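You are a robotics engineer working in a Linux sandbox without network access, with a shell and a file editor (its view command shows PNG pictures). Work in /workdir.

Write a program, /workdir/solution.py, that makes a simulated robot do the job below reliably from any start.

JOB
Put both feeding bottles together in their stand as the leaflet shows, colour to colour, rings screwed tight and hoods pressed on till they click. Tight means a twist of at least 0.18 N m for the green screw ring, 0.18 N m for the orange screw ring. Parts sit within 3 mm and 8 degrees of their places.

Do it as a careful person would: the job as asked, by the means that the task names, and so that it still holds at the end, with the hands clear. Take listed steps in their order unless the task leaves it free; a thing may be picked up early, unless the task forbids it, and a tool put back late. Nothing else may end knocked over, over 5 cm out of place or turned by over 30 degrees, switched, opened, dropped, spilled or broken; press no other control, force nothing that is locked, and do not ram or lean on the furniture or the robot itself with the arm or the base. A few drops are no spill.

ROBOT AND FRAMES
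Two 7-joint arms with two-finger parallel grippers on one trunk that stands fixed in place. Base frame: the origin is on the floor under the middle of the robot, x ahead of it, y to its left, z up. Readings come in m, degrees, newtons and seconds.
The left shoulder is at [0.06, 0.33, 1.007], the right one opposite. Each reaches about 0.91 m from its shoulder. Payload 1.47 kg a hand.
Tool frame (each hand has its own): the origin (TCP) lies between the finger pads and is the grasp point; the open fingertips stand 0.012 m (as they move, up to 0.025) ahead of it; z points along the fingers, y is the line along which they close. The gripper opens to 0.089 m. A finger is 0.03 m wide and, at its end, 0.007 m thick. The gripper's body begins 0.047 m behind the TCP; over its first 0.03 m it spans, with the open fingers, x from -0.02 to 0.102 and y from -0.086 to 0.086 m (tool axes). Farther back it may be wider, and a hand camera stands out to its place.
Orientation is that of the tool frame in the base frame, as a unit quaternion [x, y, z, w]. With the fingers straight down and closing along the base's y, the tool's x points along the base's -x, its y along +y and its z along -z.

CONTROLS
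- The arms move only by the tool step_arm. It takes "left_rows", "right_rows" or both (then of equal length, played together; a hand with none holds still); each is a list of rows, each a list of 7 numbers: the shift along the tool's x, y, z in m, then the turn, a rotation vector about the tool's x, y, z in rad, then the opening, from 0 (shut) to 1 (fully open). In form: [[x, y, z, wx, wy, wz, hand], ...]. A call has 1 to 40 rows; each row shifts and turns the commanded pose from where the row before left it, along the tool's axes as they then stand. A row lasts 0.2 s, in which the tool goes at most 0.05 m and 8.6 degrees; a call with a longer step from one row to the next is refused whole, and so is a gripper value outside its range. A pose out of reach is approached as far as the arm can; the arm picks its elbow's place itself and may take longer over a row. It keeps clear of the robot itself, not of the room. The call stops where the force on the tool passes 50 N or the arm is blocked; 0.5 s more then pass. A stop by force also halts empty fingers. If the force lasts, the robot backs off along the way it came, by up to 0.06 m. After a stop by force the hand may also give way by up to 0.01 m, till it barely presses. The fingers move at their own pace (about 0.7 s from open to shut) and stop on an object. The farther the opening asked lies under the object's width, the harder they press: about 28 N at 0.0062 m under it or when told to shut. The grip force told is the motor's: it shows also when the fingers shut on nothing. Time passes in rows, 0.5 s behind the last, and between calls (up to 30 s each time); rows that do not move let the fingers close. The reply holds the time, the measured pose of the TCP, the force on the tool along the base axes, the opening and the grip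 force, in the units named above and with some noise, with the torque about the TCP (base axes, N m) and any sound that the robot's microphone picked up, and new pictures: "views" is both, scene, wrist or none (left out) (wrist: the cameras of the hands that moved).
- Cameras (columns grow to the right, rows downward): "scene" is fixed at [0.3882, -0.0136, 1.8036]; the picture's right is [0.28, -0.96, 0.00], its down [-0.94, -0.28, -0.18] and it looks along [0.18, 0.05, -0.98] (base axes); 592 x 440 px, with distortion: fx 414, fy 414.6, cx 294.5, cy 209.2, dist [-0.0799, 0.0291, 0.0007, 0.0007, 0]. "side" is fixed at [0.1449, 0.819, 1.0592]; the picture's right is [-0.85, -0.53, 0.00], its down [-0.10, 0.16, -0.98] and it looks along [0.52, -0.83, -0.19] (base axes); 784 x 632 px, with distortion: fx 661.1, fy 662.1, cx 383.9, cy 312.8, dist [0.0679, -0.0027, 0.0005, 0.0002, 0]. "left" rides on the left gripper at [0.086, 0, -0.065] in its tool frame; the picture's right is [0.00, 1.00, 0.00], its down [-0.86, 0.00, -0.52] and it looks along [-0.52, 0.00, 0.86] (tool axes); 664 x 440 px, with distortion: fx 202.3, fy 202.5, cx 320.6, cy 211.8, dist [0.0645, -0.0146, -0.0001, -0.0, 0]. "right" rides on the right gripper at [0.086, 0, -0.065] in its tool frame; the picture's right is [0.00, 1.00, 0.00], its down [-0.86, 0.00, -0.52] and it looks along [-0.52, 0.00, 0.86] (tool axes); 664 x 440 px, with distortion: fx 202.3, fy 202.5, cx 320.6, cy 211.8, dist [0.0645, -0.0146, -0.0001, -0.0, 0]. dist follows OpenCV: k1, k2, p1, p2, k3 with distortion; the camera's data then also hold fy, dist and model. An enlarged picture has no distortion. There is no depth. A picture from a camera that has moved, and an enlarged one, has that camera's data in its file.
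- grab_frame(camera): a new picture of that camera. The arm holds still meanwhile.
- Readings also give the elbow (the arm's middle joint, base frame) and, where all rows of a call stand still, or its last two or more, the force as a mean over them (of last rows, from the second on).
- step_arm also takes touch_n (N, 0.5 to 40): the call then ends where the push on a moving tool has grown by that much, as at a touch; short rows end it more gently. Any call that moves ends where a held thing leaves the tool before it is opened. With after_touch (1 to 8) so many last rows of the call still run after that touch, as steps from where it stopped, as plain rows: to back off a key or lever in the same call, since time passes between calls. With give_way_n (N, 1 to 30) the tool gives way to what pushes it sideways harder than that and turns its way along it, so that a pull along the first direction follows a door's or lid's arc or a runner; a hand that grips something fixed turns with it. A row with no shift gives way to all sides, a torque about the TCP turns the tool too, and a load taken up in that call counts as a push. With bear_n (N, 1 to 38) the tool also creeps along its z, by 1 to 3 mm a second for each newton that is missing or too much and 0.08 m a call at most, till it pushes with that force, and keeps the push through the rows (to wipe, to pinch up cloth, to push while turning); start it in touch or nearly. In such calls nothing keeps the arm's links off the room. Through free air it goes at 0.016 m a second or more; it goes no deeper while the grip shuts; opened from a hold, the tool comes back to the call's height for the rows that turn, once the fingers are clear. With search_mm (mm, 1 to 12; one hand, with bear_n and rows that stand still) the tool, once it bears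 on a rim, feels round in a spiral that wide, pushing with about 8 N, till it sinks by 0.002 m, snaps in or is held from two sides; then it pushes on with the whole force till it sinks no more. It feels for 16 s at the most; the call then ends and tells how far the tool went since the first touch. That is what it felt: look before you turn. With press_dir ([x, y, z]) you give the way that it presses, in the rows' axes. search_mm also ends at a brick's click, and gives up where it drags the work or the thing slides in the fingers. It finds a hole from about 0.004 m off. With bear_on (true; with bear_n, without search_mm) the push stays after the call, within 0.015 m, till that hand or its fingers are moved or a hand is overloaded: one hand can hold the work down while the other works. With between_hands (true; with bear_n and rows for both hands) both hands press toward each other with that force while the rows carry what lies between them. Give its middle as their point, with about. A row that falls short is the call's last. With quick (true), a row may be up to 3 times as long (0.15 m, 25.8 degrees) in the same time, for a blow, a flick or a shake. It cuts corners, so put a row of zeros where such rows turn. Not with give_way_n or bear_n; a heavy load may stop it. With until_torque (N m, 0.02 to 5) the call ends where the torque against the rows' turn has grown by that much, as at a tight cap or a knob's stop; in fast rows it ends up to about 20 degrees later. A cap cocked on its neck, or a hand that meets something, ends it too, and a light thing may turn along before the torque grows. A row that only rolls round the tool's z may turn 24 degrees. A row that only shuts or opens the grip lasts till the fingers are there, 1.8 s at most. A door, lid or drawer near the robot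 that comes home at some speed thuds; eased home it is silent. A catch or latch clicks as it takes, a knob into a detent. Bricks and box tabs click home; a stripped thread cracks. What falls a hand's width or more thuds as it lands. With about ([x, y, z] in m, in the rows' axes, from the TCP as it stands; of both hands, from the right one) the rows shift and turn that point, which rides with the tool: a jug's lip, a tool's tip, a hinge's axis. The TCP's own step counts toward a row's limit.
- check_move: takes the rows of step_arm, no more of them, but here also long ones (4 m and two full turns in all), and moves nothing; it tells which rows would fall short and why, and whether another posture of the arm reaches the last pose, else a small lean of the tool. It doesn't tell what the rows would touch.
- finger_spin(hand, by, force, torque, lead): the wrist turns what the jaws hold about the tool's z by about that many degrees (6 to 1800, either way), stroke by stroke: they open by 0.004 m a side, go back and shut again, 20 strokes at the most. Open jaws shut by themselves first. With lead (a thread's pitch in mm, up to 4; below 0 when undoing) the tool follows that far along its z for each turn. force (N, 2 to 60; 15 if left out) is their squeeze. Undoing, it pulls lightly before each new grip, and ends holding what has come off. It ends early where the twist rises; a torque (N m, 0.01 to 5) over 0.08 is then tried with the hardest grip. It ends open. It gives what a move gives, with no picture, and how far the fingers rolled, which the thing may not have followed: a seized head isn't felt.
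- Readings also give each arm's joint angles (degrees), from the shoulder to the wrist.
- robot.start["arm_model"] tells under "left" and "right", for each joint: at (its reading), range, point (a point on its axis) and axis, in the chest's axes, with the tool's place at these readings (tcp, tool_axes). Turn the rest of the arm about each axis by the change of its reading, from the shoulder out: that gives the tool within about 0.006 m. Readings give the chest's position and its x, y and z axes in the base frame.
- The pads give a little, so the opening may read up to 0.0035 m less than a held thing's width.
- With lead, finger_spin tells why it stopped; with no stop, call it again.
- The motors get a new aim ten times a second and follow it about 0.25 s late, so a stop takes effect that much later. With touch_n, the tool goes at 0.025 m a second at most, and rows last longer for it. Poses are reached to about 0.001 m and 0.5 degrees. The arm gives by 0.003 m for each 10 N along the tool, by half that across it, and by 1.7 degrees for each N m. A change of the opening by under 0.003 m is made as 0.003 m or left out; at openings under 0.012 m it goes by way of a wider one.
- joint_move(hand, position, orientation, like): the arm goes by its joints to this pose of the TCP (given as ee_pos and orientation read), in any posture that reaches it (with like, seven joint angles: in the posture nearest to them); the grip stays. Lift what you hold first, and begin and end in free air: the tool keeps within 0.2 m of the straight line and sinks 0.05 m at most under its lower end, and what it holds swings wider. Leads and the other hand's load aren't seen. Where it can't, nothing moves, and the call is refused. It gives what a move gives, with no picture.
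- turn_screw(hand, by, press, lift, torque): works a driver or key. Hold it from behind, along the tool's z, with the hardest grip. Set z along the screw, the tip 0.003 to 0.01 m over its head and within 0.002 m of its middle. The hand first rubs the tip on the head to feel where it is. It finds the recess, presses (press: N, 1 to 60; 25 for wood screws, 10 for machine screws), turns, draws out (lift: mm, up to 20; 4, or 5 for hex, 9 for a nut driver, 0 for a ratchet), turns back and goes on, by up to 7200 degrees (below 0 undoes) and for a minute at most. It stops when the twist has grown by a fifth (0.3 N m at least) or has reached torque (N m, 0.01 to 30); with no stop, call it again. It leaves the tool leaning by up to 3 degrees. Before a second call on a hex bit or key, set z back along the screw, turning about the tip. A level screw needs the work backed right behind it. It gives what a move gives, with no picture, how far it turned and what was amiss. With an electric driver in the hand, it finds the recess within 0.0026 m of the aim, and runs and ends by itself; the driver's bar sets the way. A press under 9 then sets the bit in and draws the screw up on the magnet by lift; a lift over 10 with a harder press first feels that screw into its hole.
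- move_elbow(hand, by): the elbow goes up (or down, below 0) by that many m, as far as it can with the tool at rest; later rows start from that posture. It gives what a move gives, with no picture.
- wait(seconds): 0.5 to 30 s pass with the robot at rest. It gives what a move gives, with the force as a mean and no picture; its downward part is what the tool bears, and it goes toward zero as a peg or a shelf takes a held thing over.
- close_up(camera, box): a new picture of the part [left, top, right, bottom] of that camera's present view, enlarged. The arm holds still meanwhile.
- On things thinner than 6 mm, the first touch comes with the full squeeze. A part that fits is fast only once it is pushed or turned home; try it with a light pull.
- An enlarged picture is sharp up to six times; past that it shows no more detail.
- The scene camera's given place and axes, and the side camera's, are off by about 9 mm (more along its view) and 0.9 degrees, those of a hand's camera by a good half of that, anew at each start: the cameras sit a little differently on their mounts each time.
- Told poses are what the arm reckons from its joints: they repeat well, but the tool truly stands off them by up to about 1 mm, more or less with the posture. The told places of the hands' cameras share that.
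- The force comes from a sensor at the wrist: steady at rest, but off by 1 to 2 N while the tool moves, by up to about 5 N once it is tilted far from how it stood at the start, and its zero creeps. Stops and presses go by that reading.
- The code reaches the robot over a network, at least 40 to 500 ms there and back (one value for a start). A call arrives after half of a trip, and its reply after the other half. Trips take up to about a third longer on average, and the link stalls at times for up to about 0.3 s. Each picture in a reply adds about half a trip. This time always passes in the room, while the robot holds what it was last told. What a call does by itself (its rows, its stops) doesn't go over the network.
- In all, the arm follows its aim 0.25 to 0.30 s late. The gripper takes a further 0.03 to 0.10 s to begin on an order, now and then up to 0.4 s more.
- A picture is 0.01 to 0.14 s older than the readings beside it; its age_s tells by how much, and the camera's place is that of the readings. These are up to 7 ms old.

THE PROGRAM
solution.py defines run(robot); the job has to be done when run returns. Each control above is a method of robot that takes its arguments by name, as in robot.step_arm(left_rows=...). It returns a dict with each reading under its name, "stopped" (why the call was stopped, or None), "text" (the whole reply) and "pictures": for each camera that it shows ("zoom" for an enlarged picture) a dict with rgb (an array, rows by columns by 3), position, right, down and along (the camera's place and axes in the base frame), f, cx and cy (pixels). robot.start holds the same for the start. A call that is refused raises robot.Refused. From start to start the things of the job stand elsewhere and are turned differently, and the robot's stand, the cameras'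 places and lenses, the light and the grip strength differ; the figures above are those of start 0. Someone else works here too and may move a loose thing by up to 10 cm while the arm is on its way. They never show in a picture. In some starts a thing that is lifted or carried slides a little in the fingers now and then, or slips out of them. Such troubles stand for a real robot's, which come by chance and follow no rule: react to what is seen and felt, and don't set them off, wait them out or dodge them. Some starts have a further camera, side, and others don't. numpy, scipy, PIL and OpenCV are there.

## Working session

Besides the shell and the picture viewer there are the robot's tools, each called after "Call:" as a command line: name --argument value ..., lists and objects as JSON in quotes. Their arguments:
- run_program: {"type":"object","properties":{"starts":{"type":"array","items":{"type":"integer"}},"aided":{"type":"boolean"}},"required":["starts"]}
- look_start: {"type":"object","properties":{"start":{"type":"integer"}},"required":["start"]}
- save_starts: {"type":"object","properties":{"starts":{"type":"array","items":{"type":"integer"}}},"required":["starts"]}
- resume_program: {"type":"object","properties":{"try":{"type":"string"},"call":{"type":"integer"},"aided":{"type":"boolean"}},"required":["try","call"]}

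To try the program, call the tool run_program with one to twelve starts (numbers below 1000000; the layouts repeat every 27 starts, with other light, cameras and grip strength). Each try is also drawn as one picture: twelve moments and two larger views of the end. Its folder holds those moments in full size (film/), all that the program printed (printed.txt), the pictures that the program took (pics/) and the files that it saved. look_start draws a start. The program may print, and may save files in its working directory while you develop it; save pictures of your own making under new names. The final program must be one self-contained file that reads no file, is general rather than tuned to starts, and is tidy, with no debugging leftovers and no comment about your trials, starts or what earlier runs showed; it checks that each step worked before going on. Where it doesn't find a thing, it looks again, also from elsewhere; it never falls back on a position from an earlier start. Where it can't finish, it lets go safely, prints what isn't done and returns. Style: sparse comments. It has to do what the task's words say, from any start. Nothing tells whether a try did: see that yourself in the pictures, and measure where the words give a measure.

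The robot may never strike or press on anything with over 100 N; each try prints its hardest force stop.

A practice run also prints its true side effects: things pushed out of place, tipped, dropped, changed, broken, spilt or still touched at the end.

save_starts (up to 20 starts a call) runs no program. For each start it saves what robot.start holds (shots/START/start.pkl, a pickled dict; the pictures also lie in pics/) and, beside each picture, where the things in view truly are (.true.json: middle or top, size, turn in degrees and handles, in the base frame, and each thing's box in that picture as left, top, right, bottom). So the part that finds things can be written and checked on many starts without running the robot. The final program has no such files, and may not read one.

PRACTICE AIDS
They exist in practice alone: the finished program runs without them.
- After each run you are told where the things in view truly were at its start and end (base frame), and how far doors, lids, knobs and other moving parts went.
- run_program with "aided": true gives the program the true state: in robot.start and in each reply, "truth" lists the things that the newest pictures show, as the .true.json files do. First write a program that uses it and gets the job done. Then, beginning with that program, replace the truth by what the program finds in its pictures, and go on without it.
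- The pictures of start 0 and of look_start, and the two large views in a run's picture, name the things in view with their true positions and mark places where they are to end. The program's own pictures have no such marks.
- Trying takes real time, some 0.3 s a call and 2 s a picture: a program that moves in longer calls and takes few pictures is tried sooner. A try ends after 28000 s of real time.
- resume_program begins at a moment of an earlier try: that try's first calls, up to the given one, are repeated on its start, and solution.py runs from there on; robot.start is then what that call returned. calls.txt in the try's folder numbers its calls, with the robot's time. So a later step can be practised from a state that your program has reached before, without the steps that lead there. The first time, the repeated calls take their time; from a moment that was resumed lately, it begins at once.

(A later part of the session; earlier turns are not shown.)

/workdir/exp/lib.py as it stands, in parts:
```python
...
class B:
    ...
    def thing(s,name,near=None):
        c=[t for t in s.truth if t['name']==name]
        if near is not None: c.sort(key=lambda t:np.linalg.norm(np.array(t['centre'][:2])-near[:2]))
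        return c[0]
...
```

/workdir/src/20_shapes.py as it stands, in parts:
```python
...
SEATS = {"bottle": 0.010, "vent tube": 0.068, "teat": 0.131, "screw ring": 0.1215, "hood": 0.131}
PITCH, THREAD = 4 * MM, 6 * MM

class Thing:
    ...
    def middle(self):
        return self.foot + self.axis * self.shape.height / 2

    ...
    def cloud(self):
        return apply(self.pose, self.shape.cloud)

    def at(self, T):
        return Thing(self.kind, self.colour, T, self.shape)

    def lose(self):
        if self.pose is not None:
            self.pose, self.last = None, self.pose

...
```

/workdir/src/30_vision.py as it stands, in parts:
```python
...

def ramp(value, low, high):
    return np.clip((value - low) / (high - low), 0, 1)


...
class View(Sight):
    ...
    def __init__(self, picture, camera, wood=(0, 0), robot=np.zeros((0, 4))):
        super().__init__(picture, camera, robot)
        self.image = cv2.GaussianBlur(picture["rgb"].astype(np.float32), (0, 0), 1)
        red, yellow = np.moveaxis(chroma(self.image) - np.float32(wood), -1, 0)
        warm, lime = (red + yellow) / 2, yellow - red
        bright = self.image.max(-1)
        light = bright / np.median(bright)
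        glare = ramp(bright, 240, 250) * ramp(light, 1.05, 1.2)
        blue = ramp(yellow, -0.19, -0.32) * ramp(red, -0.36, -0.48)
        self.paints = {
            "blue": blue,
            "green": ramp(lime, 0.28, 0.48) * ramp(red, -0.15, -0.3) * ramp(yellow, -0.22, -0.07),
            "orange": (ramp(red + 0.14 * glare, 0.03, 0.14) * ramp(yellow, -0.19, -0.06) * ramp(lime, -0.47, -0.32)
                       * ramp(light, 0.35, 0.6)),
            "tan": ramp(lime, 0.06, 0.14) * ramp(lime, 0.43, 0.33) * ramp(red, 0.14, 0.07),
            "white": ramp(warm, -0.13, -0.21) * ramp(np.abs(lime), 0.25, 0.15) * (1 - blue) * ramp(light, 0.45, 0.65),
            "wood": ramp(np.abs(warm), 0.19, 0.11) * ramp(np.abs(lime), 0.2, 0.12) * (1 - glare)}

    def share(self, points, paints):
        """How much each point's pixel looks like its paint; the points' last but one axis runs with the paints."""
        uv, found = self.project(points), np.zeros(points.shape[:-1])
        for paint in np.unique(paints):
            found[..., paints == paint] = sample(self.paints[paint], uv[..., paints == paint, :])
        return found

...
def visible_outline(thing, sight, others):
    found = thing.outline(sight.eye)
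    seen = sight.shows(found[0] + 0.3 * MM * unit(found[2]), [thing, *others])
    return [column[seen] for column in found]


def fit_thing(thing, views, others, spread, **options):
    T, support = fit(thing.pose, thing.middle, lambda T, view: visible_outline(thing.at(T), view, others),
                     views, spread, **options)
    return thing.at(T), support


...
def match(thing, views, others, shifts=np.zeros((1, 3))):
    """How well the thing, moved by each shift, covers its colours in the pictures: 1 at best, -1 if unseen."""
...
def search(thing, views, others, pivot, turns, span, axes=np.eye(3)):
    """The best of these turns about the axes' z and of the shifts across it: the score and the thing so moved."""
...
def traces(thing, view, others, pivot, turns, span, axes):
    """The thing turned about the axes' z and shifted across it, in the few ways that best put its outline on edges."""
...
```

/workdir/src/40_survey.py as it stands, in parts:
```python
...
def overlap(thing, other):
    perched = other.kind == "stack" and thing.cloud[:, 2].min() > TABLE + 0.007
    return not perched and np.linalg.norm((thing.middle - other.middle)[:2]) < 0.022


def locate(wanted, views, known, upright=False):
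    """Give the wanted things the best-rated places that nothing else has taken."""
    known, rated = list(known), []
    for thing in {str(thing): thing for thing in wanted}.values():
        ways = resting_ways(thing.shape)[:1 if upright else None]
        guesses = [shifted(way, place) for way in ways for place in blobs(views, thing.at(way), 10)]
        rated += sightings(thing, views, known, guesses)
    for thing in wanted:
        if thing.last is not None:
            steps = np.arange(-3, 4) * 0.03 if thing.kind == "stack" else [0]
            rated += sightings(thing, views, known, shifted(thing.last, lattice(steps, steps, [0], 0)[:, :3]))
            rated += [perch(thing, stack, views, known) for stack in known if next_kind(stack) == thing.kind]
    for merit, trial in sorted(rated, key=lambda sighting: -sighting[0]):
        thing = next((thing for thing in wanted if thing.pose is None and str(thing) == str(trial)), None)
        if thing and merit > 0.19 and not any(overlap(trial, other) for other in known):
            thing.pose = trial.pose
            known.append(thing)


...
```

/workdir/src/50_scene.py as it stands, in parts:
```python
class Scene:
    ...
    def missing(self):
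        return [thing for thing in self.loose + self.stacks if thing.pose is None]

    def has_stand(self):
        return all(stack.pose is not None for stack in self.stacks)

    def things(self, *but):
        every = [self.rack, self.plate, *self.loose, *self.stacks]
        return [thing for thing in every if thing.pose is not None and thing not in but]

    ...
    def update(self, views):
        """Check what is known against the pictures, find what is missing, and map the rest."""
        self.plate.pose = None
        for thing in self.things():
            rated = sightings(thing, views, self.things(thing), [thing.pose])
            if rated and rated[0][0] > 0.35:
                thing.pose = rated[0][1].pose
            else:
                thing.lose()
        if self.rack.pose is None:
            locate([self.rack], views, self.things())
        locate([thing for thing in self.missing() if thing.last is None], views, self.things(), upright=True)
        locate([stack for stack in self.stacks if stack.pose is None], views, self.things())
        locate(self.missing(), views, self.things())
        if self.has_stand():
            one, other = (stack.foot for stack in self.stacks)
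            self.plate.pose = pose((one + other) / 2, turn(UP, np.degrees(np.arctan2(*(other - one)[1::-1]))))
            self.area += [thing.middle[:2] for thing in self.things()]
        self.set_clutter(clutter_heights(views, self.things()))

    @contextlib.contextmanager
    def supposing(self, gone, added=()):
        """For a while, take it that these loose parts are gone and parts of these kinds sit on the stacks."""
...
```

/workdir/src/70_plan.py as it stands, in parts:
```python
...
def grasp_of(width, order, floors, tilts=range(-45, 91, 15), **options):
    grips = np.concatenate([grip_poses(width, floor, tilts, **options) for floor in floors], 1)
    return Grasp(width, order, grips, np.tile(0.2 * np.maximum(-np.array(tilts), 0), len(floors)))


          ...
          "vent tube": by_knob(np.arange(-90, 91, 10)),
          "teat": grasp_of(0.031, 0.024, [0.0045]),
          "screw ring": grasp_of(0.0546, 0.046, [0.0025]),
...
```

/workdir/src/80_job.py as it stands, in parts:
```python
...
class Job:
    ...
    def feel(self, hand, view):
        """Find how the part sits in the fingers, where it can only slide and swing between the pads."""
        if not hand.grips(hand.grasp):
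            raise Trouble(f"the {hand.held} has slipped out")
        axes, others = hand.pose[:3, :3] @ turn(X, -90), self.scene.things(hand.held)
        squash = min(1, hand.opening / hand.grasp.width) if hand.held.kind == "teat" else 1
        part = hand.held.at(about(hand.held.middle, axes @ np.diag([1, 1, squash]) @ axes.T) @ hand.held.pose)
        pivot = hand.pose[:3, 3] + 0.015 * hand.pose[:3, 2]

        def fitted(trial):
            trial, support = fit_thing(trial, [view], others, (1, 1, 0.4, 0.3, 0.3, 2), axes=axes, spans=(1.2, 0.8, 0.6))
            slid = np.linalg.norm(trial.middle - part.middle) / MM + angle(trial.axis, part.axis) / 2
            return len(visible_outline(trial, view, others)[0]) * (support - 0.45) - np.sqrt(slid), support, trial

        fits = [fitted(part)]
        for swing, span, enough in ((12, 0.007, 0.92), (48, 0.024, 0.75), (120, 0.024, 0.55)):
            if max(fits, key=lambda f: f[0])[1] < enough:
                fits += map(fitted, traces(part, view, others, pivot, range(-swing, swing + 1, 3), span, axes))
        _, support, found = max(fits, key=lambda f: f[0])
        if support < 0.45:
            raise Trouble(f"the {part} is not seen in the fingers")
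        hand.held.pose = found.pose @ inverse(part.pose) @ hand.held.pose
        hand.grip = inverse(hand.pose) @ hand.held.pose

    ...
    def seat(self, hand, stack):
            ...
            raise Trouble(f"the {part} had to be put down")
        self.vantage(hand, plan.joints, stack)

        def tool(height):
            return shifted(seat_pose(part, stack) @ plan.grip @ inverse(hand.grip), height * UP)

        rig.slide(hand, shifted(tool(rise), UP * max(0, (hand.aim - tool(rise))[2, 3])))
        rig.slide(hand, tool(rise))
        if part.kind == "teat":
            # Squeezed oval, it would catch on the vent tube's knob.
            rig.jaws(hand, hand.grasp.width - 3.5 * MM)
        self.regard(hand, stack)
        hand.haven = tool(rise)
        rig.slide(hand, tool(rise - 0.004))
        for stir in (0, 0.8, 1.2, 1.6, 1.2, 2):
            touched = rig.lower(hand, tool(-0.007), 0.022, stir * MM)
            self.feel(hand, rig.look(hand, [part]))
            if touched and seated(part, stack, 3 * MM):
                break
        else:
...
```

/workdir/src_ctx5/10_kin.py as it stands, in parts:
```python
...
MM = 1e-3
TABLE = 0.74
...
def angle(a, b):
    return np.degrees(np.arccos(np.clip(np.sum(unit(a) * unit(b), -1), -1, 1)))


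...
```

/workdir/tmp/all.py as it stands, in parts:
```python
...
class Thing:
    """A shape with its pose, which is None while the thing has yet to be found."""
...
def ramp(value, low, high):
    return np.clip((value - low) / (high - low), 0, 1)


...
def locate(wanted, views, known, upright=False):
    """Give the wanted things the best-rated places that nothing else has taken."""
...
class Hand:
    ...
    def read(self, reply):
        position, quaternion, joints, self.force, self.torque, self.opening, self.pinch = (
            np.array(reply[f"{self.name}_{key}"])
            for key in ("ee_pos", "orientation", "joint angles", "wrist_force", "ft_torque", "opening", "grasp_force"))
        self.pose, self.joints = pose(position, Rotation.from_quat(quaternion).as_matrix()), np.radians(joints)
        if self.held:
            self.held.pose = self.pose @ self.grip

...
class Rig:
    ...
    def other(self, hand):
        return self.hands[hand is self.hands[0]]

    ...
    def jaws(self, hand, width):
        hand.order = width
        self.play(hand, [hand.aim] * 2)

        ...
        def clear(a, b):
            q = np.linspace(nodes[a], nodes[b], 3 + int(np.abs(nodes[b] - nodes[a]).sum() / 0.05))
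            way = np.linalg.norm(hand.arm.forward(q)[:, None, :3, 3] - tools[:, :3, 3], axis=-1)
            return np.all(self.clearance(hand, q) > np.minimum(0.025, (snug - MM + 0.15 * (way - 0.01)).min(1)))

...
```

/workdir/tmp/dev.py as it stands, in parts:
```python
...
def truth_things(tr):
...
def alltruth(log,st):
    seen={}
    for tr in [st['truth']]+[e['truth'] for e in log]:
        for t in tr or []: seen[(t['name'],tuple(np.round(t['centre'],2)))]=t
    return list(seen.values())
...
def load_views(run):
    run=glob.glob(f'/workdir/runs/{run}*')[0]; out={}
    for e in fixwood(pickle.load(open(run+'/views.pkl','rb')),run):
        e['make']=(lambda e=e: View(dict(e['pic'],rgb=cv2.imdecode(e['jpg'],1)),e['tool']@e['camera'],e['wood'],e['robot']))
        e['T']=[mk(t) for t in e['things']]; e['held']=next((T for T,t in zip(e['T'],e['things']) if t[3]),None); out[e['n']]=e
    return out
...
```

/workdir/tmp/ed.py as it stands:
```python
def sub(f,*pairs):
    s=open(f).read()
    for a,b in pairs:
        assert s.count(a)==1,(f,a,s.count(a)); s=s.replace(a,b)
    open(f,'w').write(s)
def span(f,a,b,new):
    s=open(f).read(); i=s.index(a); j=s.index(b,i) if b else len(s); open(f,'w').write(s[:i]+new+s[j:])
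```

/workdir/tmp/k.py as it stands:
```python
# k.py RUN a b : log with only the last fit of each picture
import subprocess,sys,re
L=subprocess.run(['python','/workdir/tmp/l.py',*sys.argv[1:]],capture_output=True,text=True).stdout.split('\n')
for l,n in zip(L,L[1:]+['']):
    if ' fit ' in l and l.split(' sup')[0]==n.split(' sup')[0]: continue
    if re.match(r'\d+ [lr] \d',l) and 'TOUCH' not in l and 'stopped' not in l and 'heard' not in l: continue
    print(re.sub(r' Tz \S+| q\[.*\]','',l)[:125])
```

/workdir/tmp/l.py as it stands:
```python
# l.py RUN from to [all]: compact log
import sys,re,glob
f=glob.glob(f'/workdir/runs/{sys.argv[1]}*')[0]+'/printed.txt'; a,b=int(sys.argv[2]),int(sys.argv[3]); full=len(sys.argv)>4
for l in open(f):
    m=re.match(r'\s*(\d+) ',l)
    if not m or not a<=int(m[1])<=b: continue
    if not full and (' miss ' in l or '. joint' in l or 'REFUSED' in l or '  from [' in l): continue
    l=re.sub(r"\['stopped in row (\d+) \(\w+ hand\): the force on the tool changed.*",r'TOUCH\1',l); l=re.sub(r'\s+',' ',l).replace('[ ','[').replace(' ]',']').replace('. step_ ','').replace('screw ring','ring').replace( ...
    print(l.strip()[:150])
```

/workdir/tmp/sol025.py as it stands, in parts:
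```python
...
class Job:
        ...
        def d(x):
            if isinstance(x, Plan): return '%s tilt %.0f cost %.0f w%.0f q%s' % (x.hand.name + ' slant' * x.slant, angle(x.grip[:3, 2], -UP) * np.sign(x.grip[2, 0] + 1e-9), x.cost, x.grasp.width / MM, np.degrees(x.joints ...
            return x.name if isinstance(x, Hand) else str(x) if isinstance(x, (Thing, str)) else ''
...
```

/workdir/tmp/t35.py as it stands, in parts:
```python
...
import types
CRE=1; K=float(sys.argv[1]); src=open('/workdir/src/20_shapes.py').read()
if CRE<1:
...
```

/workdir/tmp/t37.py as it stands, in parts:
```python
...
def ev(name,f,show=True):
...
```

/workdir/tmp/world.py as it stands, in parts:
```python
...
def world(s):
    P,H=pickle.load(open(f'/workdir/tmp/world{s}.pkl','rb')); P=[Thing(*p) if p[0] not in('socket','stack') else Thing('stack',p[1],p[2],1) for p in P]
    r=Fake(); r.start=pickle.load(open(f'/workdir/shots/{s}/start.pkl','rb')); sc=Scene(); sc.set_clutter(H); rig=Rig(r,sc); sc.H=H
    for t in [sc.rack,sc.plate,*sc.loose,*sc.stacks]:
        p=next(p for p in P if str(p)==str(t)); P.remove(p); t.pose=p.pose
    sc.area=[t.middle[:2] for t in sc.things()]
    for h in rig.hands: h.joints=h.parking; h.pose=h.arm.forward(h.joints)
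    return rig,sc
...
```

View /workdir/tmp/a.png

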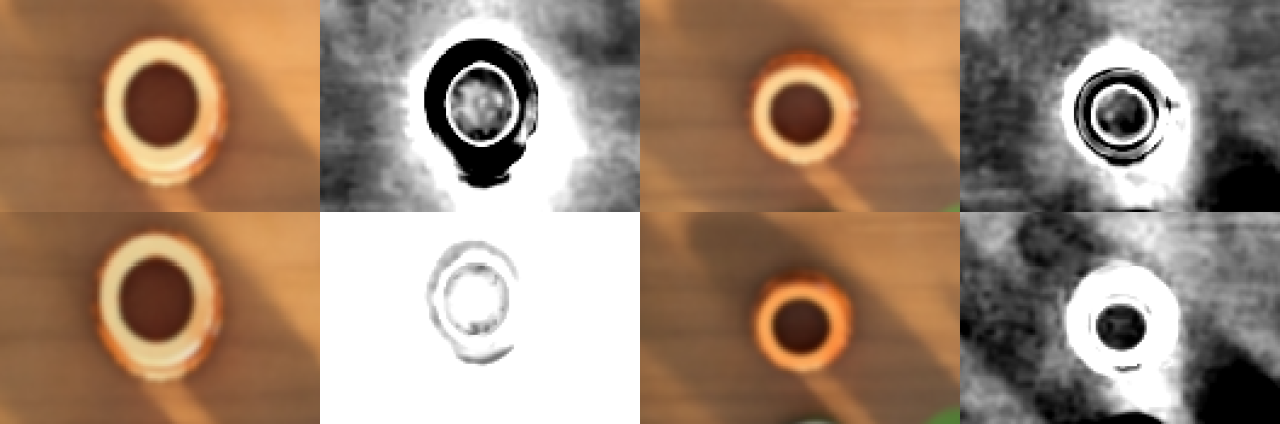

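```bash
cd /workdir && cat tmp/t28.py; ls runs; sed -n 1,60p src/10_kin.py
```

```text
# first surveys of saved runs: rating of true and of false places
exec(open('/workdir/tmp/world.py').read())
_s=sightings; LOG=[]
def sightings(thing,*a):
    r=_s(thing,*a); LOG.extend(r); return r
for run in sys.argv[1:]:
    E=load_views(run); S=[]
    for e in E.values():
        if e['T']: break
        S.append(e)
    S=[e for e in S if 'wood' in e][-12:]
    TT=truth_things(alltruth([dict(truth=e['truth']) for e in S],dict(truth=None)))
    sc=Scene(); LOG.clear(); V=[e['make']() for e in S]; sc.update(V); H=clutter_heights(V,sc.things())
    def err(t):
        C=[np.linalg.norm((x.middle-t.middle)[:2]) for x in TT if x.colour==t.colour and x.kind=={'stack':'socket'}.get(t.kind,t.kind)]
        return min(C) if C else 9
    true=collections.defaultdict(float); false=collections.defaultdict(float)
    for r,t in LOG:
        if err(t)<.01: k=(str(t),*np.round(min((x.middle for x in TT),key=lambda m:np.linalg.norm((m-t.middle)[:2]))[:2],3)); true[k]=max(true[k],r)
        elif all(np.linalg.norm((x.middle-t.middle)[:2])>.03 for x in sc.things()) and t.kind!='rack': false[str(t)]=max(false[str(t)],r)
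    print(run[-2:],len(V),'miss',[str(t) for t in sc.missing()+[sc.rack] if t.pose is None],'bad',[(str(t),round(err(t),3)) for t in sc.things() if err(t)>.008 and t.kind!='plate'],
      'low',['%s %.2f'%(k[0],r) for k,r in true.items() if r<.35],'false',['%s %.2f'%(k,r) for k,r in false.items() if r>.17],flush=True)
    pickle.dump(([(t.kind,t.colour,t.pose) for t in sc.things()],H),open(f'/workdir/tmp/world{int(run.split("start")[1])%27}.pkl','wb'))
003_start0
004_start0
005_start0
006_start9
007_start9
008_start9
009_start9
010_start9
011_start9
012_start9
013_start9
014_start9
015_start27
016_start27
017_start28
018_start28
019_start54
019_start55
019_start56
019_start57
019_start58
019_start59
019_start60
019_start61
019_start62
019_start63
019_start64
019_start65
020_start9
021_start54
021_start55
021_start56
021_start58
021_start60
021_start9
022_start54
022_start55
022_start56
022_start57
022_start58
022_start59
022_start60
022_start61
022_start62
022_start9
023_start66
023_start67
023_start68
023_start69
023_start70
023_start71
023_start72
023_start73
023_start74
023_start75
023_start76
023_start77
024_start78
024_start79
024_start80
024_start81
024_start82
024_start84
024_start85
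024_start90
025_start105
025_start106
025_start107
025_start108
025_start109
025_start111
025_start112
025_start97
"""Assemble two feeding bottles in their stand: bottles, vent tubes, teats, rings, hoods."""
import collections
import contextlib
import functools
import itertools

import cv2
import numpy as np
from scipy import ndimage
from scipy.spatial import ConvexHull
from scipy.spatial.distance import cdist
from scipy.spatial.transform import Rotation

MM = 1e-3
TABLE = 0.74
HANDS = ("left", "right")
COLOURS = ("green", "orange")
X, Y, UP = np.eye(3)
FULL_OPENING = 0.0888


class Trouble(Exception):
    """A step did not work out."""


# ---------------------------------------------------------------- geometry

def unit(v):
    return v / np.maximum(np.linalg.norm(v, axis=-1, keepdims=True), 1e-12)


def turn(axis, degrees):
    return Rotation.from_rotvec(np.multiply.outer(np.radians(degrees), axis)).as_matrix()


def pose(position=(0, 0, 0), axes=np.eye(3)):
    position, axes = np.asarray(position, float), np.asarray(axes, float)
    T = np.zeros(np.broadcast_shapes(position.shape[:-1], axes.shape[:-2]) + (4, 4))
    T[..., :3, :3], T[..., :3, 3], T[..., 3, 3] = axes, position, 1
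    return T


def shifted(T, by):
    return pose(T[..., :3, 3] + by, T[..., :3, :3])


def apply(T, points):
    return points @ np.swapaxes(T[..., :3, :3], -1, -2) + T[..., None, :3, 3]


def inverse(T):
    return np.linalg.inv(T)


def about(centre, axes):
    return pose(centre - axes @ centre, axes)


def along(position, axis):
    """A pose whose z lies along the given axis."""
```

```bash
cd /workdir && cat > tmp/t40.py <<'EOF'
# colour-blind search for the orange and tan parts: ratings of true and false places
exec(open('/workdir/tmp/world.py').read())
_s=sightings; LOG=[]
def sightings(thing,*a):
    r=_s(thing,*a); LOG.extend(r); return r
def odd(v,mode):
    im=v.image; bg=cv2.medianBlur(im.astype('u1'),101).astype('f4'); d=np.log(im+8)-np.log(bg+8)
    o=ramp(d[...,0],.06,.2) if mode==0 else np.maximum(ramp(d[...,0],.06,.2),ramp(d[...,0]-d[...,2],.12,.3))
    return (o*(1-v.paints['green'])*(1-v.paints['blue'])*(1-v.paints['white'])).astype('f4')
for run in sys.argv[1:]:
    E=load_views(run); S=[]
    for e in E.values():
        if e['T']: break
        S.append(e)
    S=[e for e in S if np.any(e['wood'])][-12:]
    TT=truth_things(alltruth([dict(truth=e['truth']) for e in S],dict(truth=None))); V=[e['make']() for e in S]
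    W=[t for t in TT if t.colour=='tan' or (t.colour=='orange' and t.kind in('screw ring','hood'))]; known=[t for t in TT if t not in W and t.kind not in('vent tube','plate')]
    for mode in (None,0,1):
        if mode is not None:
            for v in V: v.paints['orange']=v.paints['tan']=odd(v,mode)
        LOG.clear(); want=[Thing(t.kind,t.colour) for t in W]; locate(want,V,known,upright=True)
        true=[max([r for r,t in LOG if str(t)==str(w) and np.linalg.norm(t.middle-w.middle)<.01],default=0) for w in W]
        false=collections.defaultdict(float)
        for r,t in LOG:
            if all(np.linalg.norm((x.middle-t.middle)[:2])>.03 for x in TT): false[t.kind[-4:]]=max(false[t.kind[-4:]],r)
        print(run[-3:] if mode is None else '|',' '.join('%s%.2f'%(w.kind[0],r) for w,r in sorted(zip(W,true),key=lambda p:p[0].kind)),'F',' '.join('%s%.2f'%(k[0],r) for k,r in false.items() if r>.12),end=' ' if mode!=1 else '\n',flush=True)
EOF
(python tmp/t40.py 025_start111 025_start97 025_start10{5,6,7,8,9} 025_start112 023_start{66,67,68,69} > tmp/o1.txt 2>&1 & python tmp/t40.py 024_start{78,79,80,81,82,84,85,90} 023_start{70,71,72,73,76} > tmp/o2.txt 2>&1; wait); cat tmp/o1.txt tmp/o2.txt
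```

```text
111 h0.67 s0.00 t0.45 t0.56 F  | h0.88 s0.55 t0.00 t0.00 F t0.12 | h0.88 s0.52 t0.00 t0.00 F t0.12
t97 h0.76 s0.35 t0.59 t0.54 F  | h0.67 s0.54 t0.49 t0.52 F  | h0.85 s0.56 t0.56 t0.56 F 
105 h0.82 s0.42 t0.45 t0.36 F  | h0.87 s0.37 t0.40 t0.00 F t0.20 | h0.87 s0.44 t0.40 t0.00 F t0.16 h0.18
106 h0.58 s0.57 t0.74 t0.70 F  | h0.43 s0.51 t0.00 t0.57 F  | h0.60 s0.57 t0.00 t0.62 F r0.13
107 h0.63 s0.60 t0.70 t0.69 F  | h0.50 s0.64 t0.00 t0.51 F t0.17 r0.12 | h0.67 s0.71 t0.00 t0.59 F t0.17
108 h0.68 s0.40 t0.54 t0.63 F  | h0.66 s0.44 t0.44 t0.54 F  | h0.71 s0.47 t0.47 t0.59 F 
109 h0.60 s0.36 t0.62 t0.70 F t0.13 | h0.50 s0.38 t0.34 t0.38 F  | h0.68 s0.46 t0.41 t0.45 F h0.14
112 h0.74 s0.51 t0.70 t0.69 F  | h0.13 s0.52 t0.52 t0.58 F h0.12 | h0.79 s0.63 t0.61 t0.61 F t0.13
t66 h0.42 s0.69 t0.68 t0.68 F  | h0.47 s0.00 t0.00 t0.57 F t0.14 | h0.54 s0.69 t0.00 t0.62 F t0.13 h0.15
t67 h0.65 s0.60 t0.69 t0.66 F  | h0.58 s0.53 t0.55 t0.54 F t0.14 | h0.65 s0.61 t0.61 t0.58 F t0.14
t68 h0.71 s0.33 t0.83 t0.86 F  | h0.71 s0.39 t0.74 t0.83 F  | h0.71 s0.37 t0.76 t0.85 F 
t69 h0.72 s0.45 t0.68 t0.79 F  | h0.55 s0.41 t0.54 t0.67 F  | h0.76 s0.51 t0.62 t0.69 F 
Traceback (most recent call last):
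  File "/workdir/tmp/t40.py", line 11, in <module>
    E=load_views(run); S=[]
  File "<string>", line 62, in load_views
FileNotFoundError: [Errno 2] No such file or directory: '/workdir/runs/024_start78/views.pkl'
```

```bash
cd /workdir && cp -r src src_ctx6 && cat > tmp/e1.py <<'EOF'
exec(open('/workdir/tmp/ed.py').read())
sub('src/10_kin.py',("import contextlib\n","import contextlib\nimport copy\n"))
sub('src/30_vision.py',
 ('''ramp(lime, 0.43, 0.33) * ramp(red, 0.14, 0.07),''','''ramp(lime, 0.43, 0.33) * ramp(red, 0.14, 0.07) * (1 - blue),'''),
 ('''    def share(self, points, paints):''','''    def lenient(self):
        """The view with all that stands out from the wood around it taken for orange and tan, which glare can wash out."""
        contrast = np.log(self.image + 8) - np.log(cv2.medianBlur(self.image.astype(np.uint8), 101) + np.float32(8))
        odd = np.maximum(ramp(contrast[..., 0], 0.06, 0.2), ramp(contrast[..., 0] - contrast[..., 2], 0.12, 0.3))
        odd *= np.prod([1 - self.paints[paint] for paint in ("blue", "green", "white")], 0)
        view = copy.copy(self)
        view.paints = dict(self.paints, orange=odd, tan=odd)
        return view

    def share(self, points, paints):'''))
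sub('src/40_survey.py',
 ('''    perched = other.kind == "stack" and thing.cloud[:, 2].min() > TABLE + 0.007
    return not perched and np.linalg.norm((thing.middle - other.middle)[:2]) < 0.022
''','''    perched = thing.kind != other.kind == "stack" and thing.cloud[:, 2].min() > TABLE + 0.007
    return not perched and np.linalg.norm((thing.middle - other.middle)[:2]) < 0.022


def conflict(thing, other):
    if thing.kind == other.kind == "stack":
        return abs(np.linalg.norm(thing.foot - other.foot) - SPACING) > 7 * MM
    return overlap(thing, other)
'''),
 ("def locate(wanted, views, known, upright=False):","def locate(wanted, views, known, upright=False, least=0.19):"),
 ("if thing and merit > 0.19 and not any(overlap(trial, other) for other in known):","if thing and merit > least and not any(conflict(trial, other) for other in known):"))
sub('src/20_shapes.py',("PITCH, THREAD = 4 * MM, 6 * MM","PITCH, THREAD, SPACING = 4 * MM, 6 * MM, 92 * MM"))
sub('src/50_scene.py',
 ('''        locate(self.missing(), views, self.things())
        if self.has_stand():''','''        for stack, twin in (self.stacks, self.stacks[::-1]):
            # A part that has fallen on a stack disguises it, but its twin shows that it has not moved.
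            if stack.pose is None and twin.pose is not None and stack.last is not None and not conflict(stack.at(stack.last), twin):
                stack.pose = stack.last
        locate(self.missing(), views, self.things())
        if self.missing():
            locate(self.missing(), [view.lenient() for view in views], self.things(), least=0.3)
        if self.has_stand():'''),
 ('''            self.area += [thing.middle[:2] for thing in self.things()]
''','''            self.area += [thing.middle[:2] for thing in self.things()]
        else:
            for stack in self.stacks:
                stack.lose()
'''))
sub('src/70_plan.py',('grasp_of(0.031, 0.024, [0.0045])','grasp_of(0.031, 0.027, [0.0045])'))
sub('src/80_job.py',
 ('''        if part.kind == "teat":
            # Squeezed oval, it would catch on the vent tube's knob.
            rig.jaws(hand, hand.grasp.width - 3.5 * MM)
''',''))
span('src/80_job.py','        def fitted(trial):','        if support < 0.45:','''        def fitted(trial, play=3):
            trial, support = fit_thing(trial, [view], others, (play, play, 0.4, 0.3, 0.3, 2.5 * play), axes=axes,
                                       spans=np.geomspace(play, 0.6, 4))
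            slid = np.linalg.norm(trial.middle - part.middle) / MM + angle(trial.axis, part.axis) / 2
            edges = len(visible_outline(trial, view, others)[0]) * (support - 0.7)
            return edges + 50 * match(trial, [view], others)[0] - 2.5 * np.sqrt(slid), support, trial

        fits = [fitted(part, 1), fitted(part)]
        for swing, enough in ((48, 0.88), (120, 0.6)):
            if max(fits, key=merit)[1] < enough:
                coarse = search(part, [view], others, pivot, range(-swing, swing + 1, 8), 0.02, axes)[1]
                fits.append(fitted(search(coarse, [view], others, pivot, (-4, 0, 4), 0.005, axes)[1]))
                fits += [fitted(trial, 1) for trial in traces(part, view, others, pivot, range(-swing, swing + 1, 3), 0.024, axes)]
        _, support, found = max(fits, key=merit)
''')
sub('src/40_survey.py',
 ("    for merit, trial in sorted(rated, key=lambda sighting: -sighting[0]):","    for rated_at, trial in sorted(rated, key=merit, reverse=True):"),
 ("if thing and merit > least","if thing and rated_at > least"))
sub('src/30_vision.py',("def ramp(value, low, high):","def merit(rated):\n    return rated[0]\n\n\ndef ramp(value, low, high):"))
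EOF
python tmp/e1.py && (python tmp/t38.py 105 2>&1 | cut -c1-160 | head -8 & python tmp/t35.py 1 > tmp/o1.txt; wait; cat tmp/o1.txt); python tmp/k.py 025_start97 240 290 | cut -c1-120
```

```text
105 55 g 3 asis 0.19(0.17 0.68 2) cov4 0.36(0.42 0.74 2) cov8 0.32(0.46 0.69 2) wrong 0.11(0.05 0.69 2) perch 0.49 z893 t0 [('teat', 892, 0)]
105 55 o 3 asis 0.52(0.78 0.77 2) cov4 0.55(0.73 0.80 2) cov8 0.49(0.73 0.76 2) wrong 0.21(0.14 0.75 2) perch 0.00 z912 t0 []
105 223 g 4 asis 0.55(0.62 0.84 2) cov4 0.73(0.88 0.88 3) cov8 0.73(0.88 0.88 3) wrong 0.14(0.09 0.69 3) perch 0.05 z872 t1 [('teat', 892, 0)]
105 223 o 3 asis 0.73(0.86 0.89 2) cov4 0.78(0.79 0.94 2) cov8 0.58(0.73 0.82 2) wrong 0.00(0.03 0.14 21) perch 0.00 z892 t0 []
105 351 g 4 asis 0.57(0.64 0.84 2) cov4 0.69(0.82 0.87 2) cov8 0.53(0.73 0.79 2) wrong 0.12(0.04 0.76 2) perch 0.02 z871 t2 [('teat', 892, 0)]
105 351 o 3 asis 0.11(0.19 0.50 2) cov4 0.31(0.32 0.74 2) cov8 0.18(0.36 0.55 3) wrong 0.27(0.17 0.81 2) perch 0.71 z894 t1 [('teat', 892, 0)]
Traceback (most recent call last):
  File "/workdir/tmp/t38.py", line 21, in <module>
106 169 blue vent tube 23.7 0.8125 67
106 176 blue vent tube 6.5 0.7272727272727273 60
109 190 blue vent tube 7.2 0.9107142857142857 55
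t97 322 blue vent tube 4.1 0.8870967741935484 62
1 vent tube 9 err [1.1  1.67 1.84] sup [0.87 0.88 0.93] tilt [0.96 2.44 2.85]
1 teat 29 err [1.02 1.99 3.74] sup [0.71 0.83 0.93] tilt [0.83 2.68 4.  ]
1 screw ring 15 err [0.68 1.56 1.85] sup [0.92 0.93 0.96] tilt [0.49 0.93 0.95]
1 hood 6 err [1.24 2.42 3.23] sup [0.8  0.8  0.83] tilt [0.67 3.   4.85]
1 vent tube endon 56 err [ 0.99  3.31 23.75] sup [0.73 0.85 0.93] tilt [ 0.58  1.65 20.46]
243 fit vent sup 1.00 n 29 mv [4. 1.8 4.5] 2.0 err [-3.8 -2.3 -4.9] tilt 72.5/74
243 > seat right orange stack
249 fit vent sup 1.00 n 29 mv [0.1 -0. 0.1] 0.0 err [2.9 0.8 -5.2] tilt 0.1/2
249 fit orange stack sup 0.64 n 160 mv [1.8 1.6 0.] 0.0 err [3.5 -1.5 0.] tilt 0.0/0
252 fit vent sup 1.00 n 29 mv [-0. -0. 0.1] 0.0 err [2.4 1.1 -5.4] tilt 0.2/2
252 fit orange stack sup 0.66 n 154 mv [-0.7 -1.3 0.] 0.0 err [3.3 -1. 0.] tilt 0.0/0
254 r 37 [710.1 -226.1 893.7] F [0.3 -0.6 0.7] op 20.7 24.3 TOUCH37
255 fit vent sup 1.00 n 27 mv [-0. -0. 0.1] 0.1 err [2.6 0.7 -4.9] tilt 0.6/2
256 r 13 [710.5 -226.4 894.] F [0.3 -0.5 2.2] op 20.7 24.6 TOUCH9
257 fit vent sup 1.00 n 18 mv [-0. 0. 0.] 0.0 err [3. 0.6 -4.8] tilt 0.3/2
258 r 15 [710.6 -225.8 893.5] F [0.2 -0.6 1.8] op 20.7 24.9 TOUCH13
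259 fit vent sup 1.00 n 16 mv [-0. 0. 0.] 0.0 err [2.7 0.5 -5.] tilt 0.4/2
260 r 15 [712.2 -226.1 893.6] F [-0.4 -0.5 2.8] op 20.7 24.7 TOUCH12
261 fit vent sup 1.00 n 18 mv [0.1 -0. 0.] 0.1 err [2.1 0.1 -5.1] tilt 0.1/2
262 r 14 [710.8 -227.1 893.2] F [-0.1 -0.4 1.4] op 20.7 24.4 TOUCH14
263 fit vent sup 1.00 n 20 mv [0. -0. 0.1] 0.1 err [3.3 0.3 -5.] tilt 0.5/1
264 r 16 [709.6 -226.2 893.5] F [0.6 -0.8 2.3] op 20.7 25.0 TOUCH16
265 fit vent sup 1.00 n 27 mv [0. 0. 0.1] 0.2 err [2.8 0. -4.8] tilt 0.4/1
265 !! TROUBLE the vent did not go down onto its seat
265 > recover
267 > add vent tube orange stack
267 > seat right orange stack
270 fit vent sup 1.00 n 28 mv [0. -0. 0.1] 0.1 err [2.9 -0.4 -4.5] tilt 0.2/2
270 fit orange stack sup 0.68 n 158 mv [-0.5 -0.2 0.] 0.0 err [2.7 -2.4 0.] tilt 0.0/0
273 fit vent sup 1.00 n 28 mv [-0. 0. 0.] 0.1 err [3.1 -0.7 -4.8] tilt 0.2/2
273 fit orange stack sup 0.63 n 154 mv [-0.3 -0.1 0.] 0.0 err [2.1 -1.9 0.] tilt 0.0/0
275 r 37 [710. -224.2 893.6] F [0. -0.7 0.7] op 20.5 24.3 TOUCH37
276 fit vent sup 1.00 n 26 mv [-0. 0. 0.1] 0.1 err [3.2 -0.9 -4.6] tilt 0.3/2
277 r 14 [711.8 -223.7 893.6] F [0.2 -1.3 2.7] op 20.5 24.3 TOUCH11
278 fit vent sup 1.00 n 18 mv [0. -0. 0.] 0.1 err [3.2 -1.1 -4.4] tilt 0.5/1
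279 r 15 [710.7 -223.4 893.4] F [-0.1 -0.9 1.1] op 20.5 24.7 TOUCH12
280 fit vent sup 1.00 n 21 mv [0.1 0. 0.1] 0.0 err [2.7 -0.8 -4.4] tilt 0.1/1
281 r 16 [712.2 -225.1 893.4] F [-0.4 0. 2.4] op 20.5 24.7 TOUCH13
282 fit vent sup 1.00 n 18 mv [0. -0. 0.] 0.1 err [2.1 -1.6 -4.6] tilt 0.4/1
283 r 15 [710.5 -225.1 893.4] F [0. -0.1 3.1] op 20.5 24.3 TOUCH10
284 fit vent sup 1.00 n 23 mv [0. -0. 0.1] 0.2 err [2.6 -0.7 -4.8] tilt 0.5/1
285 r 17 [710.1 -223.7 893.5] F [0.3 -1.2 1.4] op 20.5 24.6 TOUCH9
286 fit vent sup 1.00 n 26 mv [0.1 0. 0.2] 0.3 err [2.8 -0.8 -4.3] tilt 0.3/1
286 !! TROUBLE the vent did not go down onto its seat
286 > recover
288 > add vent tube orange stack
288 > put_down right orange stack
```

```bash
cd /workdir && cat > tmp/t41.py <<'EOF'
exec(open('/workdir/tmp/t37.py').read().split("ev('oracle'")[0])
res=[]
for b,c,cap,p in itertools.product((.6,.7,.8),(20,35,50,80),(.5,.65,.8,2),(1.5,2.5,4)):
    def f(F):
        S=F[:,1]*(F[:,2]-b)+c*np.minimum(F[:,3],cap)-p*np.sqrt(F[:,4]+F[:,5]/2); k=np.argmax(S[:2])
        return k if F[k,2]>.88 else np.argmax(np.where(F[:,0]!=2,S,-1e9))
    res.append((round(ev('',f,0)),b,c,cap,p))
res.sort(); print(res[:14]); print([r for r in res if r[1:]==(.7,50,2,2.5)])
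EOF
python tmp/t41.py; for s in 106 112; do python tmp/k.py 025_start$s 0 2000 | awk '/> add ring/{p=1} p' | grep -v "^[0-9]* [lr] .*F " | cut -c1-100 | head -64; done
```

```text
[(282, 0.7, 20, 2, 1.5), (282, 0.7, 35, 2, 2.5), (282, 0.7, 50, 2, 2.5), (282, 0.8, 20, 2, 2.5), (283, 0.8, 35, 2, 1.5), (283, 0.8, 35, 2, 2.5), (283, 0.8, 50, 2, 2.5), (284, 0.6, 50, 2, 2.5), (284, 0.8, 20, 0.65, 1.5), (284, 0.8, 20, 0.8, 1.5), (284, 0.8, 20, 2, 1.5), (284, 0.8, 35, 0.65, 1.5), (285, 0.8, 20, 0.5, 1.5), (285, 0.8, 35, 0.5, 1.5)]
[(282, 0.7, 50, 2, 2.5)]
440 > add ring green stack
440 > pick right tilt 15 cost 8 w55 green ring
444 fit green ring sup 0.80 n 173 mv [-0.3 -0.2 -0.] 0.0 err [1.1 1. 0.5] tilt 0.0/0
446 fit green ring sup 0.95 n 168 mv [-0.3 -0.1 0.] 0.0 err [0.8 0.9 0.5] tilt 0.0/0
452 fit green ring sup 0.97 n 149 mv [-0.4 -0.4 0.6] 0.7 err [1.1 0.9 0.6] tilt 0.7/0
452 > seat right green stack
456 fit green ring sup 0.94 n 149 mv [0. 0. 0.] 0.0 err [0.7 0.6 0.3] tilt 0.0/1
456 fit green stack sup 0.84 n 231 mv [0.7 -0.3 0.] 0.0 err [1.6 1.5 0.] tilt 0.0/0
459 fit green ring sup 0.92 n 150 mv [0. 0. 0.1] 0.0 err [0.4 0.1 0.4] tilt 0.0/1
459 fit green stack sup 0.81 n 233 mv [-0.1 -0.2 0.] 0.0 err [1.5 1.4 0.] tilt 0.0/0
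462 fit green ring sup 0.94 n 127 mv [-0. -0. -0.] 0.1 err [0.1 0.3 0.5] tilt 0.1/1
464 fit green ring sup 0.95 n 127 mv [0. 0. 0.] 0.2 err [0.5 -0.1 -0.1] tilt 0.1/0
466 fit green ring sup 0.88 n 102 mv [-0.1 -0.1 0.1] 0.3 err [0.7 1.1 0.9] tilt 0.9/1
469 > inspect right green ring green stack
470 fit green ring sup 0.94 n 133 mv [-1. -1. 0.7] 0.5 err [0.4 1. 0.7] tilt 0.5/0
470 rating 0.41 score 0.86
470 > add ring orange stack
470 > pick right tilt 0 cost 8 w55 orange ring
474 fit orange ring sup 0.86 n 174 mv [-0.3 -0.4 0.] 0.0 err [0.9 -0. 0.5] tilt 0.0/0
476 fit orange ring sup 0.89 n 155 mv [-0.4 0. 0.] 0.0 err [0.6 0. 0.5] tilt 0.0/0
482 fit orange ring sup 0.98 n 132 mv [-0.4 -0.4 0.6] 0.3 err [0.7 0.6 0.2] tilt 0.3/0
482 > seat right orange stack
486 fit orange ring sup 0.95 n 132 mv [-0.1 0. -0.] 0.1 err [-0.2 -0.2 -0.2] tilt 0.1/0
486 fit orange stack sup 0.79 n 269 mv [0.1 0. -0.] 0.0 err [1.2 1.2 0.] tilt 0.0/0
489 fit orange ring sup 0.95 n 132 mv [-0. 0. -0.] 0.0 err [0.3 0.1 0.2] tilt 0.1/0
489 fit orange stack sup 0.80 n 252 mv [0.1 -0. -0.] 0.0 err [1.2 1.2 0.] tilt 0.0/0
492 fit orange ring sup 0.93 n 102 mv [0.1 -0. 0.] 0.2 err [0.4 0.5 -0.1] tilt 0.1/0
494 fit orange ring sup 0.93 n 86 mv [0. 0.1 0.1] 0.2 err [0.5 0.1 0.6] tilt 0.1/0
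497 > inspect right orange ring orange stack
498 fit orange ring sup 0.94 n 122 mv [1.2 -0.4 1.3] 0.7 err [0.5 0.2 1.3] tilt 0.7/0
498 rating 0.42 score 0.91
498 > tighten green stack
498 > reach right tilt 85 cost 20 w54 green stack
504 fit green stack sup 0.88 n 209 mv [1.1 -1.3 0.] 0.0 err [2.6 0. 0.] tilt 0.0/0
507 > reach left tilt 0 cost 2 w55 green stack
511 fit green stack sup 0.85 n 281 mv [-2.5 -0.8 0.] 0.0 err [0.1 -0.8 0.] tilt 0.0/0
572 > gauge left green stack
573 fit green stack sup 0.70 n 281 mv [1.6 -0.3 0.] 0.0 err [1.7 -1.1 0.] tilt 0.0/0
578 > tighten orange stack
581 > reach left tilt 85 cost 17 w54 orange stack
586 fit orange stack sup 0.66 n 213 mv [0.3 -0.5 0.] 0.0 err [2.5 0.7 0.] tilt 0.0/0
589 > reach right tilt -10 cost 3 w55 orange stack
593 fit orange stack sup 0.87 n 257 mv [0. -0.1 0.] 0.0 err [0.8 0.4 0.] tilt 0.0/0
652 > gauge right orange stack
653 fit orange stack sup 0.71 n 253 mv [0.4 0.5 0.] 0.0 err [1.1 0.9 0.] tilt 0.0/0
658 > add hood green stack
658 > pick right tilt 0 cost 0 w55 green hood
665 fit green hood sup 0.88 n 97 mv [-0.8 0.4 0.] 0.0 err [1.4 0.4 -0.] tilt 0.0/0
667 fit green hood sup 0.94 n 101 mv [-0.3 -0. 0.] 0.0 err [1.1 0.4 -0.] tilt 0.0/0
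673 fit green hood sup 0.71 n 96 mv [-0.2 -0. -1.4] 4.2 err [1.1 0.3 -2.] tilt 4.2/0
673 > seat right green stack
677 fit green hood sup 0.78 n 96 mv [0.3 0.3 -1.9] 5.4 err [1.3 1. -1.4] tilt 5.5/0
677 fit green stack sup 0.88 n 276 mv [1.4 0.8 0.] 0.0 err [1.3 0.2 0.] tilt 0.0/0
680 fit green hood sup 0.64 n 96 mv [0.4 0.3 -2.] 4.3 err [0.6 0.7 -1.6] tilt 4.6/0
680 fit green stack sup 0.90 n 223 mv [-0.2 -0. 0.] 0.0 err [1. 0.2 0.] tilt 0.0/0
683 fit green hood sup 0.73 n 90 mv [0.3 0.2 -0.2] 0.7 err [0.8 1. 0.4] tilt 0.7/1
686 > inspect right green hood green stack
687 fit green hood sup 0.90 n 102 mv [0.4 0.3 -0.2] 0.8 err [0.5 0.9 -0.2] tilt 0.8/0
687 rating 0.38 score 0.87
687 > press green stack
689 > reach left tilt 0 cost 0 w13 green stack
693 fit green stack sup 0.91 n 268 mv [0.1 -0.5 0.] 0.0 err [1.2 -0.3 0.] tilt 0.0/0
710 > add hood orange stack
710 > pick right tilt 0 cost 0 w55 orange hood
549 > add ring green stack
549 > pick left tilt 15 cost 8 w55 green ring
555 fit green ring sup 0.87 n 176 mv [-0.6 -0.6 -0.] 0.0 err [0.3 0.4 0.5] tilt 0.0/0
557 fit green ring sup 0.97 n 162 mv [-0.3 -0.2 0.] 0.0 err [0. 0.2 0.5] tilt 0.0/0
563 fit green ring sup 0.99 n 138 mv [-0.2 0. 0.2] 0.6 err [0.3 0.8 0.] tilt 0.5/0
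563 > seat left green stack
567 fit green ring sup 0.97 n 138 mv [-0.1 0. -0.1] 0.1 err [-0.4 0.3 -0.3] tilt 0.2/1
567 fit green stack sup 0.88 n 258 mv [-0.3 -0.4 -0.] 0.0 err [0.2 -0.5 0.] tilt 0.0/0
570 fit green ring sup 0.98 n 138 mv [-0. 0. -0.] 0.0 err [-0.5 0.6 0.1] tilt 0.2/1
570 fit green stack sup 0.88 n 239 mv [-0.1 0.1 -0.] 0.0 err [0. -0.4 0.] tilt 0.0/0
573 fit green ring sup 0.97 n 107 mv [0.2 -0. 0.1] 3.2 err [-0. 0.7 0.4] tilt 3.2/3
575 fit green ring sup 0.94 n 96 mv [-0.2 -0. 0.] 0.6 err [-0.2 0.1 0.5] tilt 0.9/0
578 > inspect left green ring green stack
579 fit green ring sup 0.93 n 140 mv [-0.1 -0.5 -0.1] 0.9 err [-0.5 0.4 -0.1] tilt 0.9/0
579 rating 0.41 score 0.89
579 > add ring orange stack
579 > pick left tilt 15 cost 8 w55 orange ring
583 fit orange ring sup 0.91 n 175 mv [-1.6 0.1 0.] 0.0 err [0.5 1.3 0.5] tilt 0.0/0
585 fit orange ring sup 0.97 n 160 mv [-0.2 -0.1 0.] 0.0 err [0.3 1.2 0.5] tilt 0.0/0
591 fit orange ring sup 0.98 n 143 mv [0.3 -0.2 -0.1] 0.5 err [0.5 1.2 0.2] tilt 0.5/0
591 > seat left orange stack
595 fit orange ring sup 0.94 n 143 mv [0. -0. 0.1] 0.1 err [-0.3 0.8 -0.1] tilt 0.1/1
595 fit orange stack sup 0.81 n 253 mv [-1.7 -0.7 0.] 0.0 err [-0.1 0.8 0.] tilt 0.0/0
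598 fit orange ring sup 0.95 n 143 mv [-0. -0. -0.] 0.0 err [0. -0.1 0.3] tilt 0.1/1
598 fit orange stack sup 0.80 n 239 mv [0.2 -0. 0.] 0.0 err [0.1 0.8 0.] tilt 0.0/0
601 fit orange ring sup 0.93 n 99 mv [0. -0. 0.1] 0.6 err [-0. 0.5 0.3] tilt 0.6/0
604 > inspect left orange ring orange stack
605 fit orange ring sup 0.96 n 141 mv [0.7 0.3 0.] 0.9 err [0.2 0.8 0.] tilt 0.9/0
605 rating 0.43 score 0.85
605 > tighten green stack
607 > reach right tilt 85 cost 18 w54 green stack
612 fit green stack sup 0.87 n 200 mv [-0.5 0.9 0.] 0.0 err [-0.5 1.5 0.] tilt 0.0/0
615 > reach left tilt 0 cost 3 w55 green stack
619 fit green stack sup 0.96 n 268 mv [0.8 -0.9 0.] 0.0 err [0.4 0.5 0.] tilt 0.0/0
679 > gauge left green stack
680 fit green stack sup 0.69 n 272 mv [0.7 0. 0.] 0.0 err [1. 0.6 0.] tilt 0.0/0
685 > tighten orange stack
688 > reach left tilt 75 cost 17 w54 orange stack
693 fit orange stack sup 0.77 n 196 mv [0.5 0.1 -0.] 0.0 err [1. 0.5 0.] tilt 0.0/0
696 > reach right tilt 30 cost 48 w55 orange stack
701 fit orange stack sup 0.84 n 323 mv [-0.1 -0. -0.] 0.0 err [0.9 0.4 0.] tilt 0.0/0
799 > gauge right orange stack
800 fit orange stack sup 0.71 n 286 mv [0.5 0.4 -0.] 0.0 err [1.4 0.8 0.] tilt 0.0/0
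806 > add hood green stack
806 > pick left tilt 0 cost 0 w55 green hood
811 fit green hood sup 0.92 n 108 mv [-0.2 -0.2 0.] 0.0 err [0.4 1. -0.] tilt 0.0/0
813 fit green hood sup 0.93 n 102 mv [-0.3 -0. 0.] 0.0 err [0.2 1. -0.] tilt 0.0/0
819 fit green hood sup 1.00 n 69 mv [-0.1 0.2 0.] 0.1 err [-0. 0.4 -0.2] tilt 0.1/0
819 > seat left green stack
823 fit green hood sup 0.97 n 69 mv [-0. 0.1 -0.] 0.1 err [0.3 0.3 0.] tilt 0.3/1
823 fit green stack sup 0.90 n 278 mv [-0. 0.2 -0.] 0.0 err [0.3 0.8 0.] tilt 0.0/0
826 fit green hood sup 0.99 n 69 mv [0. -0. -0.] 0.0 err [0. 0.7 0.1] tilt 0.1/0
826 fit green stack sup 0.94 n 237 mv [0.2 -0.2 0.] 0.0 err [0.5 0.6 0.] tilt 0.0/0
829 fit green hood sup 1.00 n 70 mv [0.2 -0.1 -0.1] 0.1 err [-0.1 0.6 0.3] tilt 0.3/0
832 > inspect left green hood green stack
833 fit green hood sup 0.76 n 102 mv [-0. 0.2 -0.3] 0.7 err [-0.9 1. -0.3] tilt 0.7/0
833 rating 0.25 score 0.76
833 > press green stack
833 > reach left tilt 0 cost 0 w13 green stack
837 fit green stack sup 0.91 n 261 mv [0.8 -0.4 0.] 0.0 err [1.3 0.2 0.] tilt 0.0/0
855 > add hood orange stack
855 > pick left tilt 0 cost 0 w55 orange hood
859 fit orange hood sup 0.92 n 105 mv [-0.3 -0. 0.] 0.0 err [0.6 0.5 -0.] tilt 0.0/0
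861 fit orange hood sup 0.94 n 100 mv [-0.2 -0.1 0.] 0.0 err [0.4 0.4 -0.] tilt 0.0/0
```

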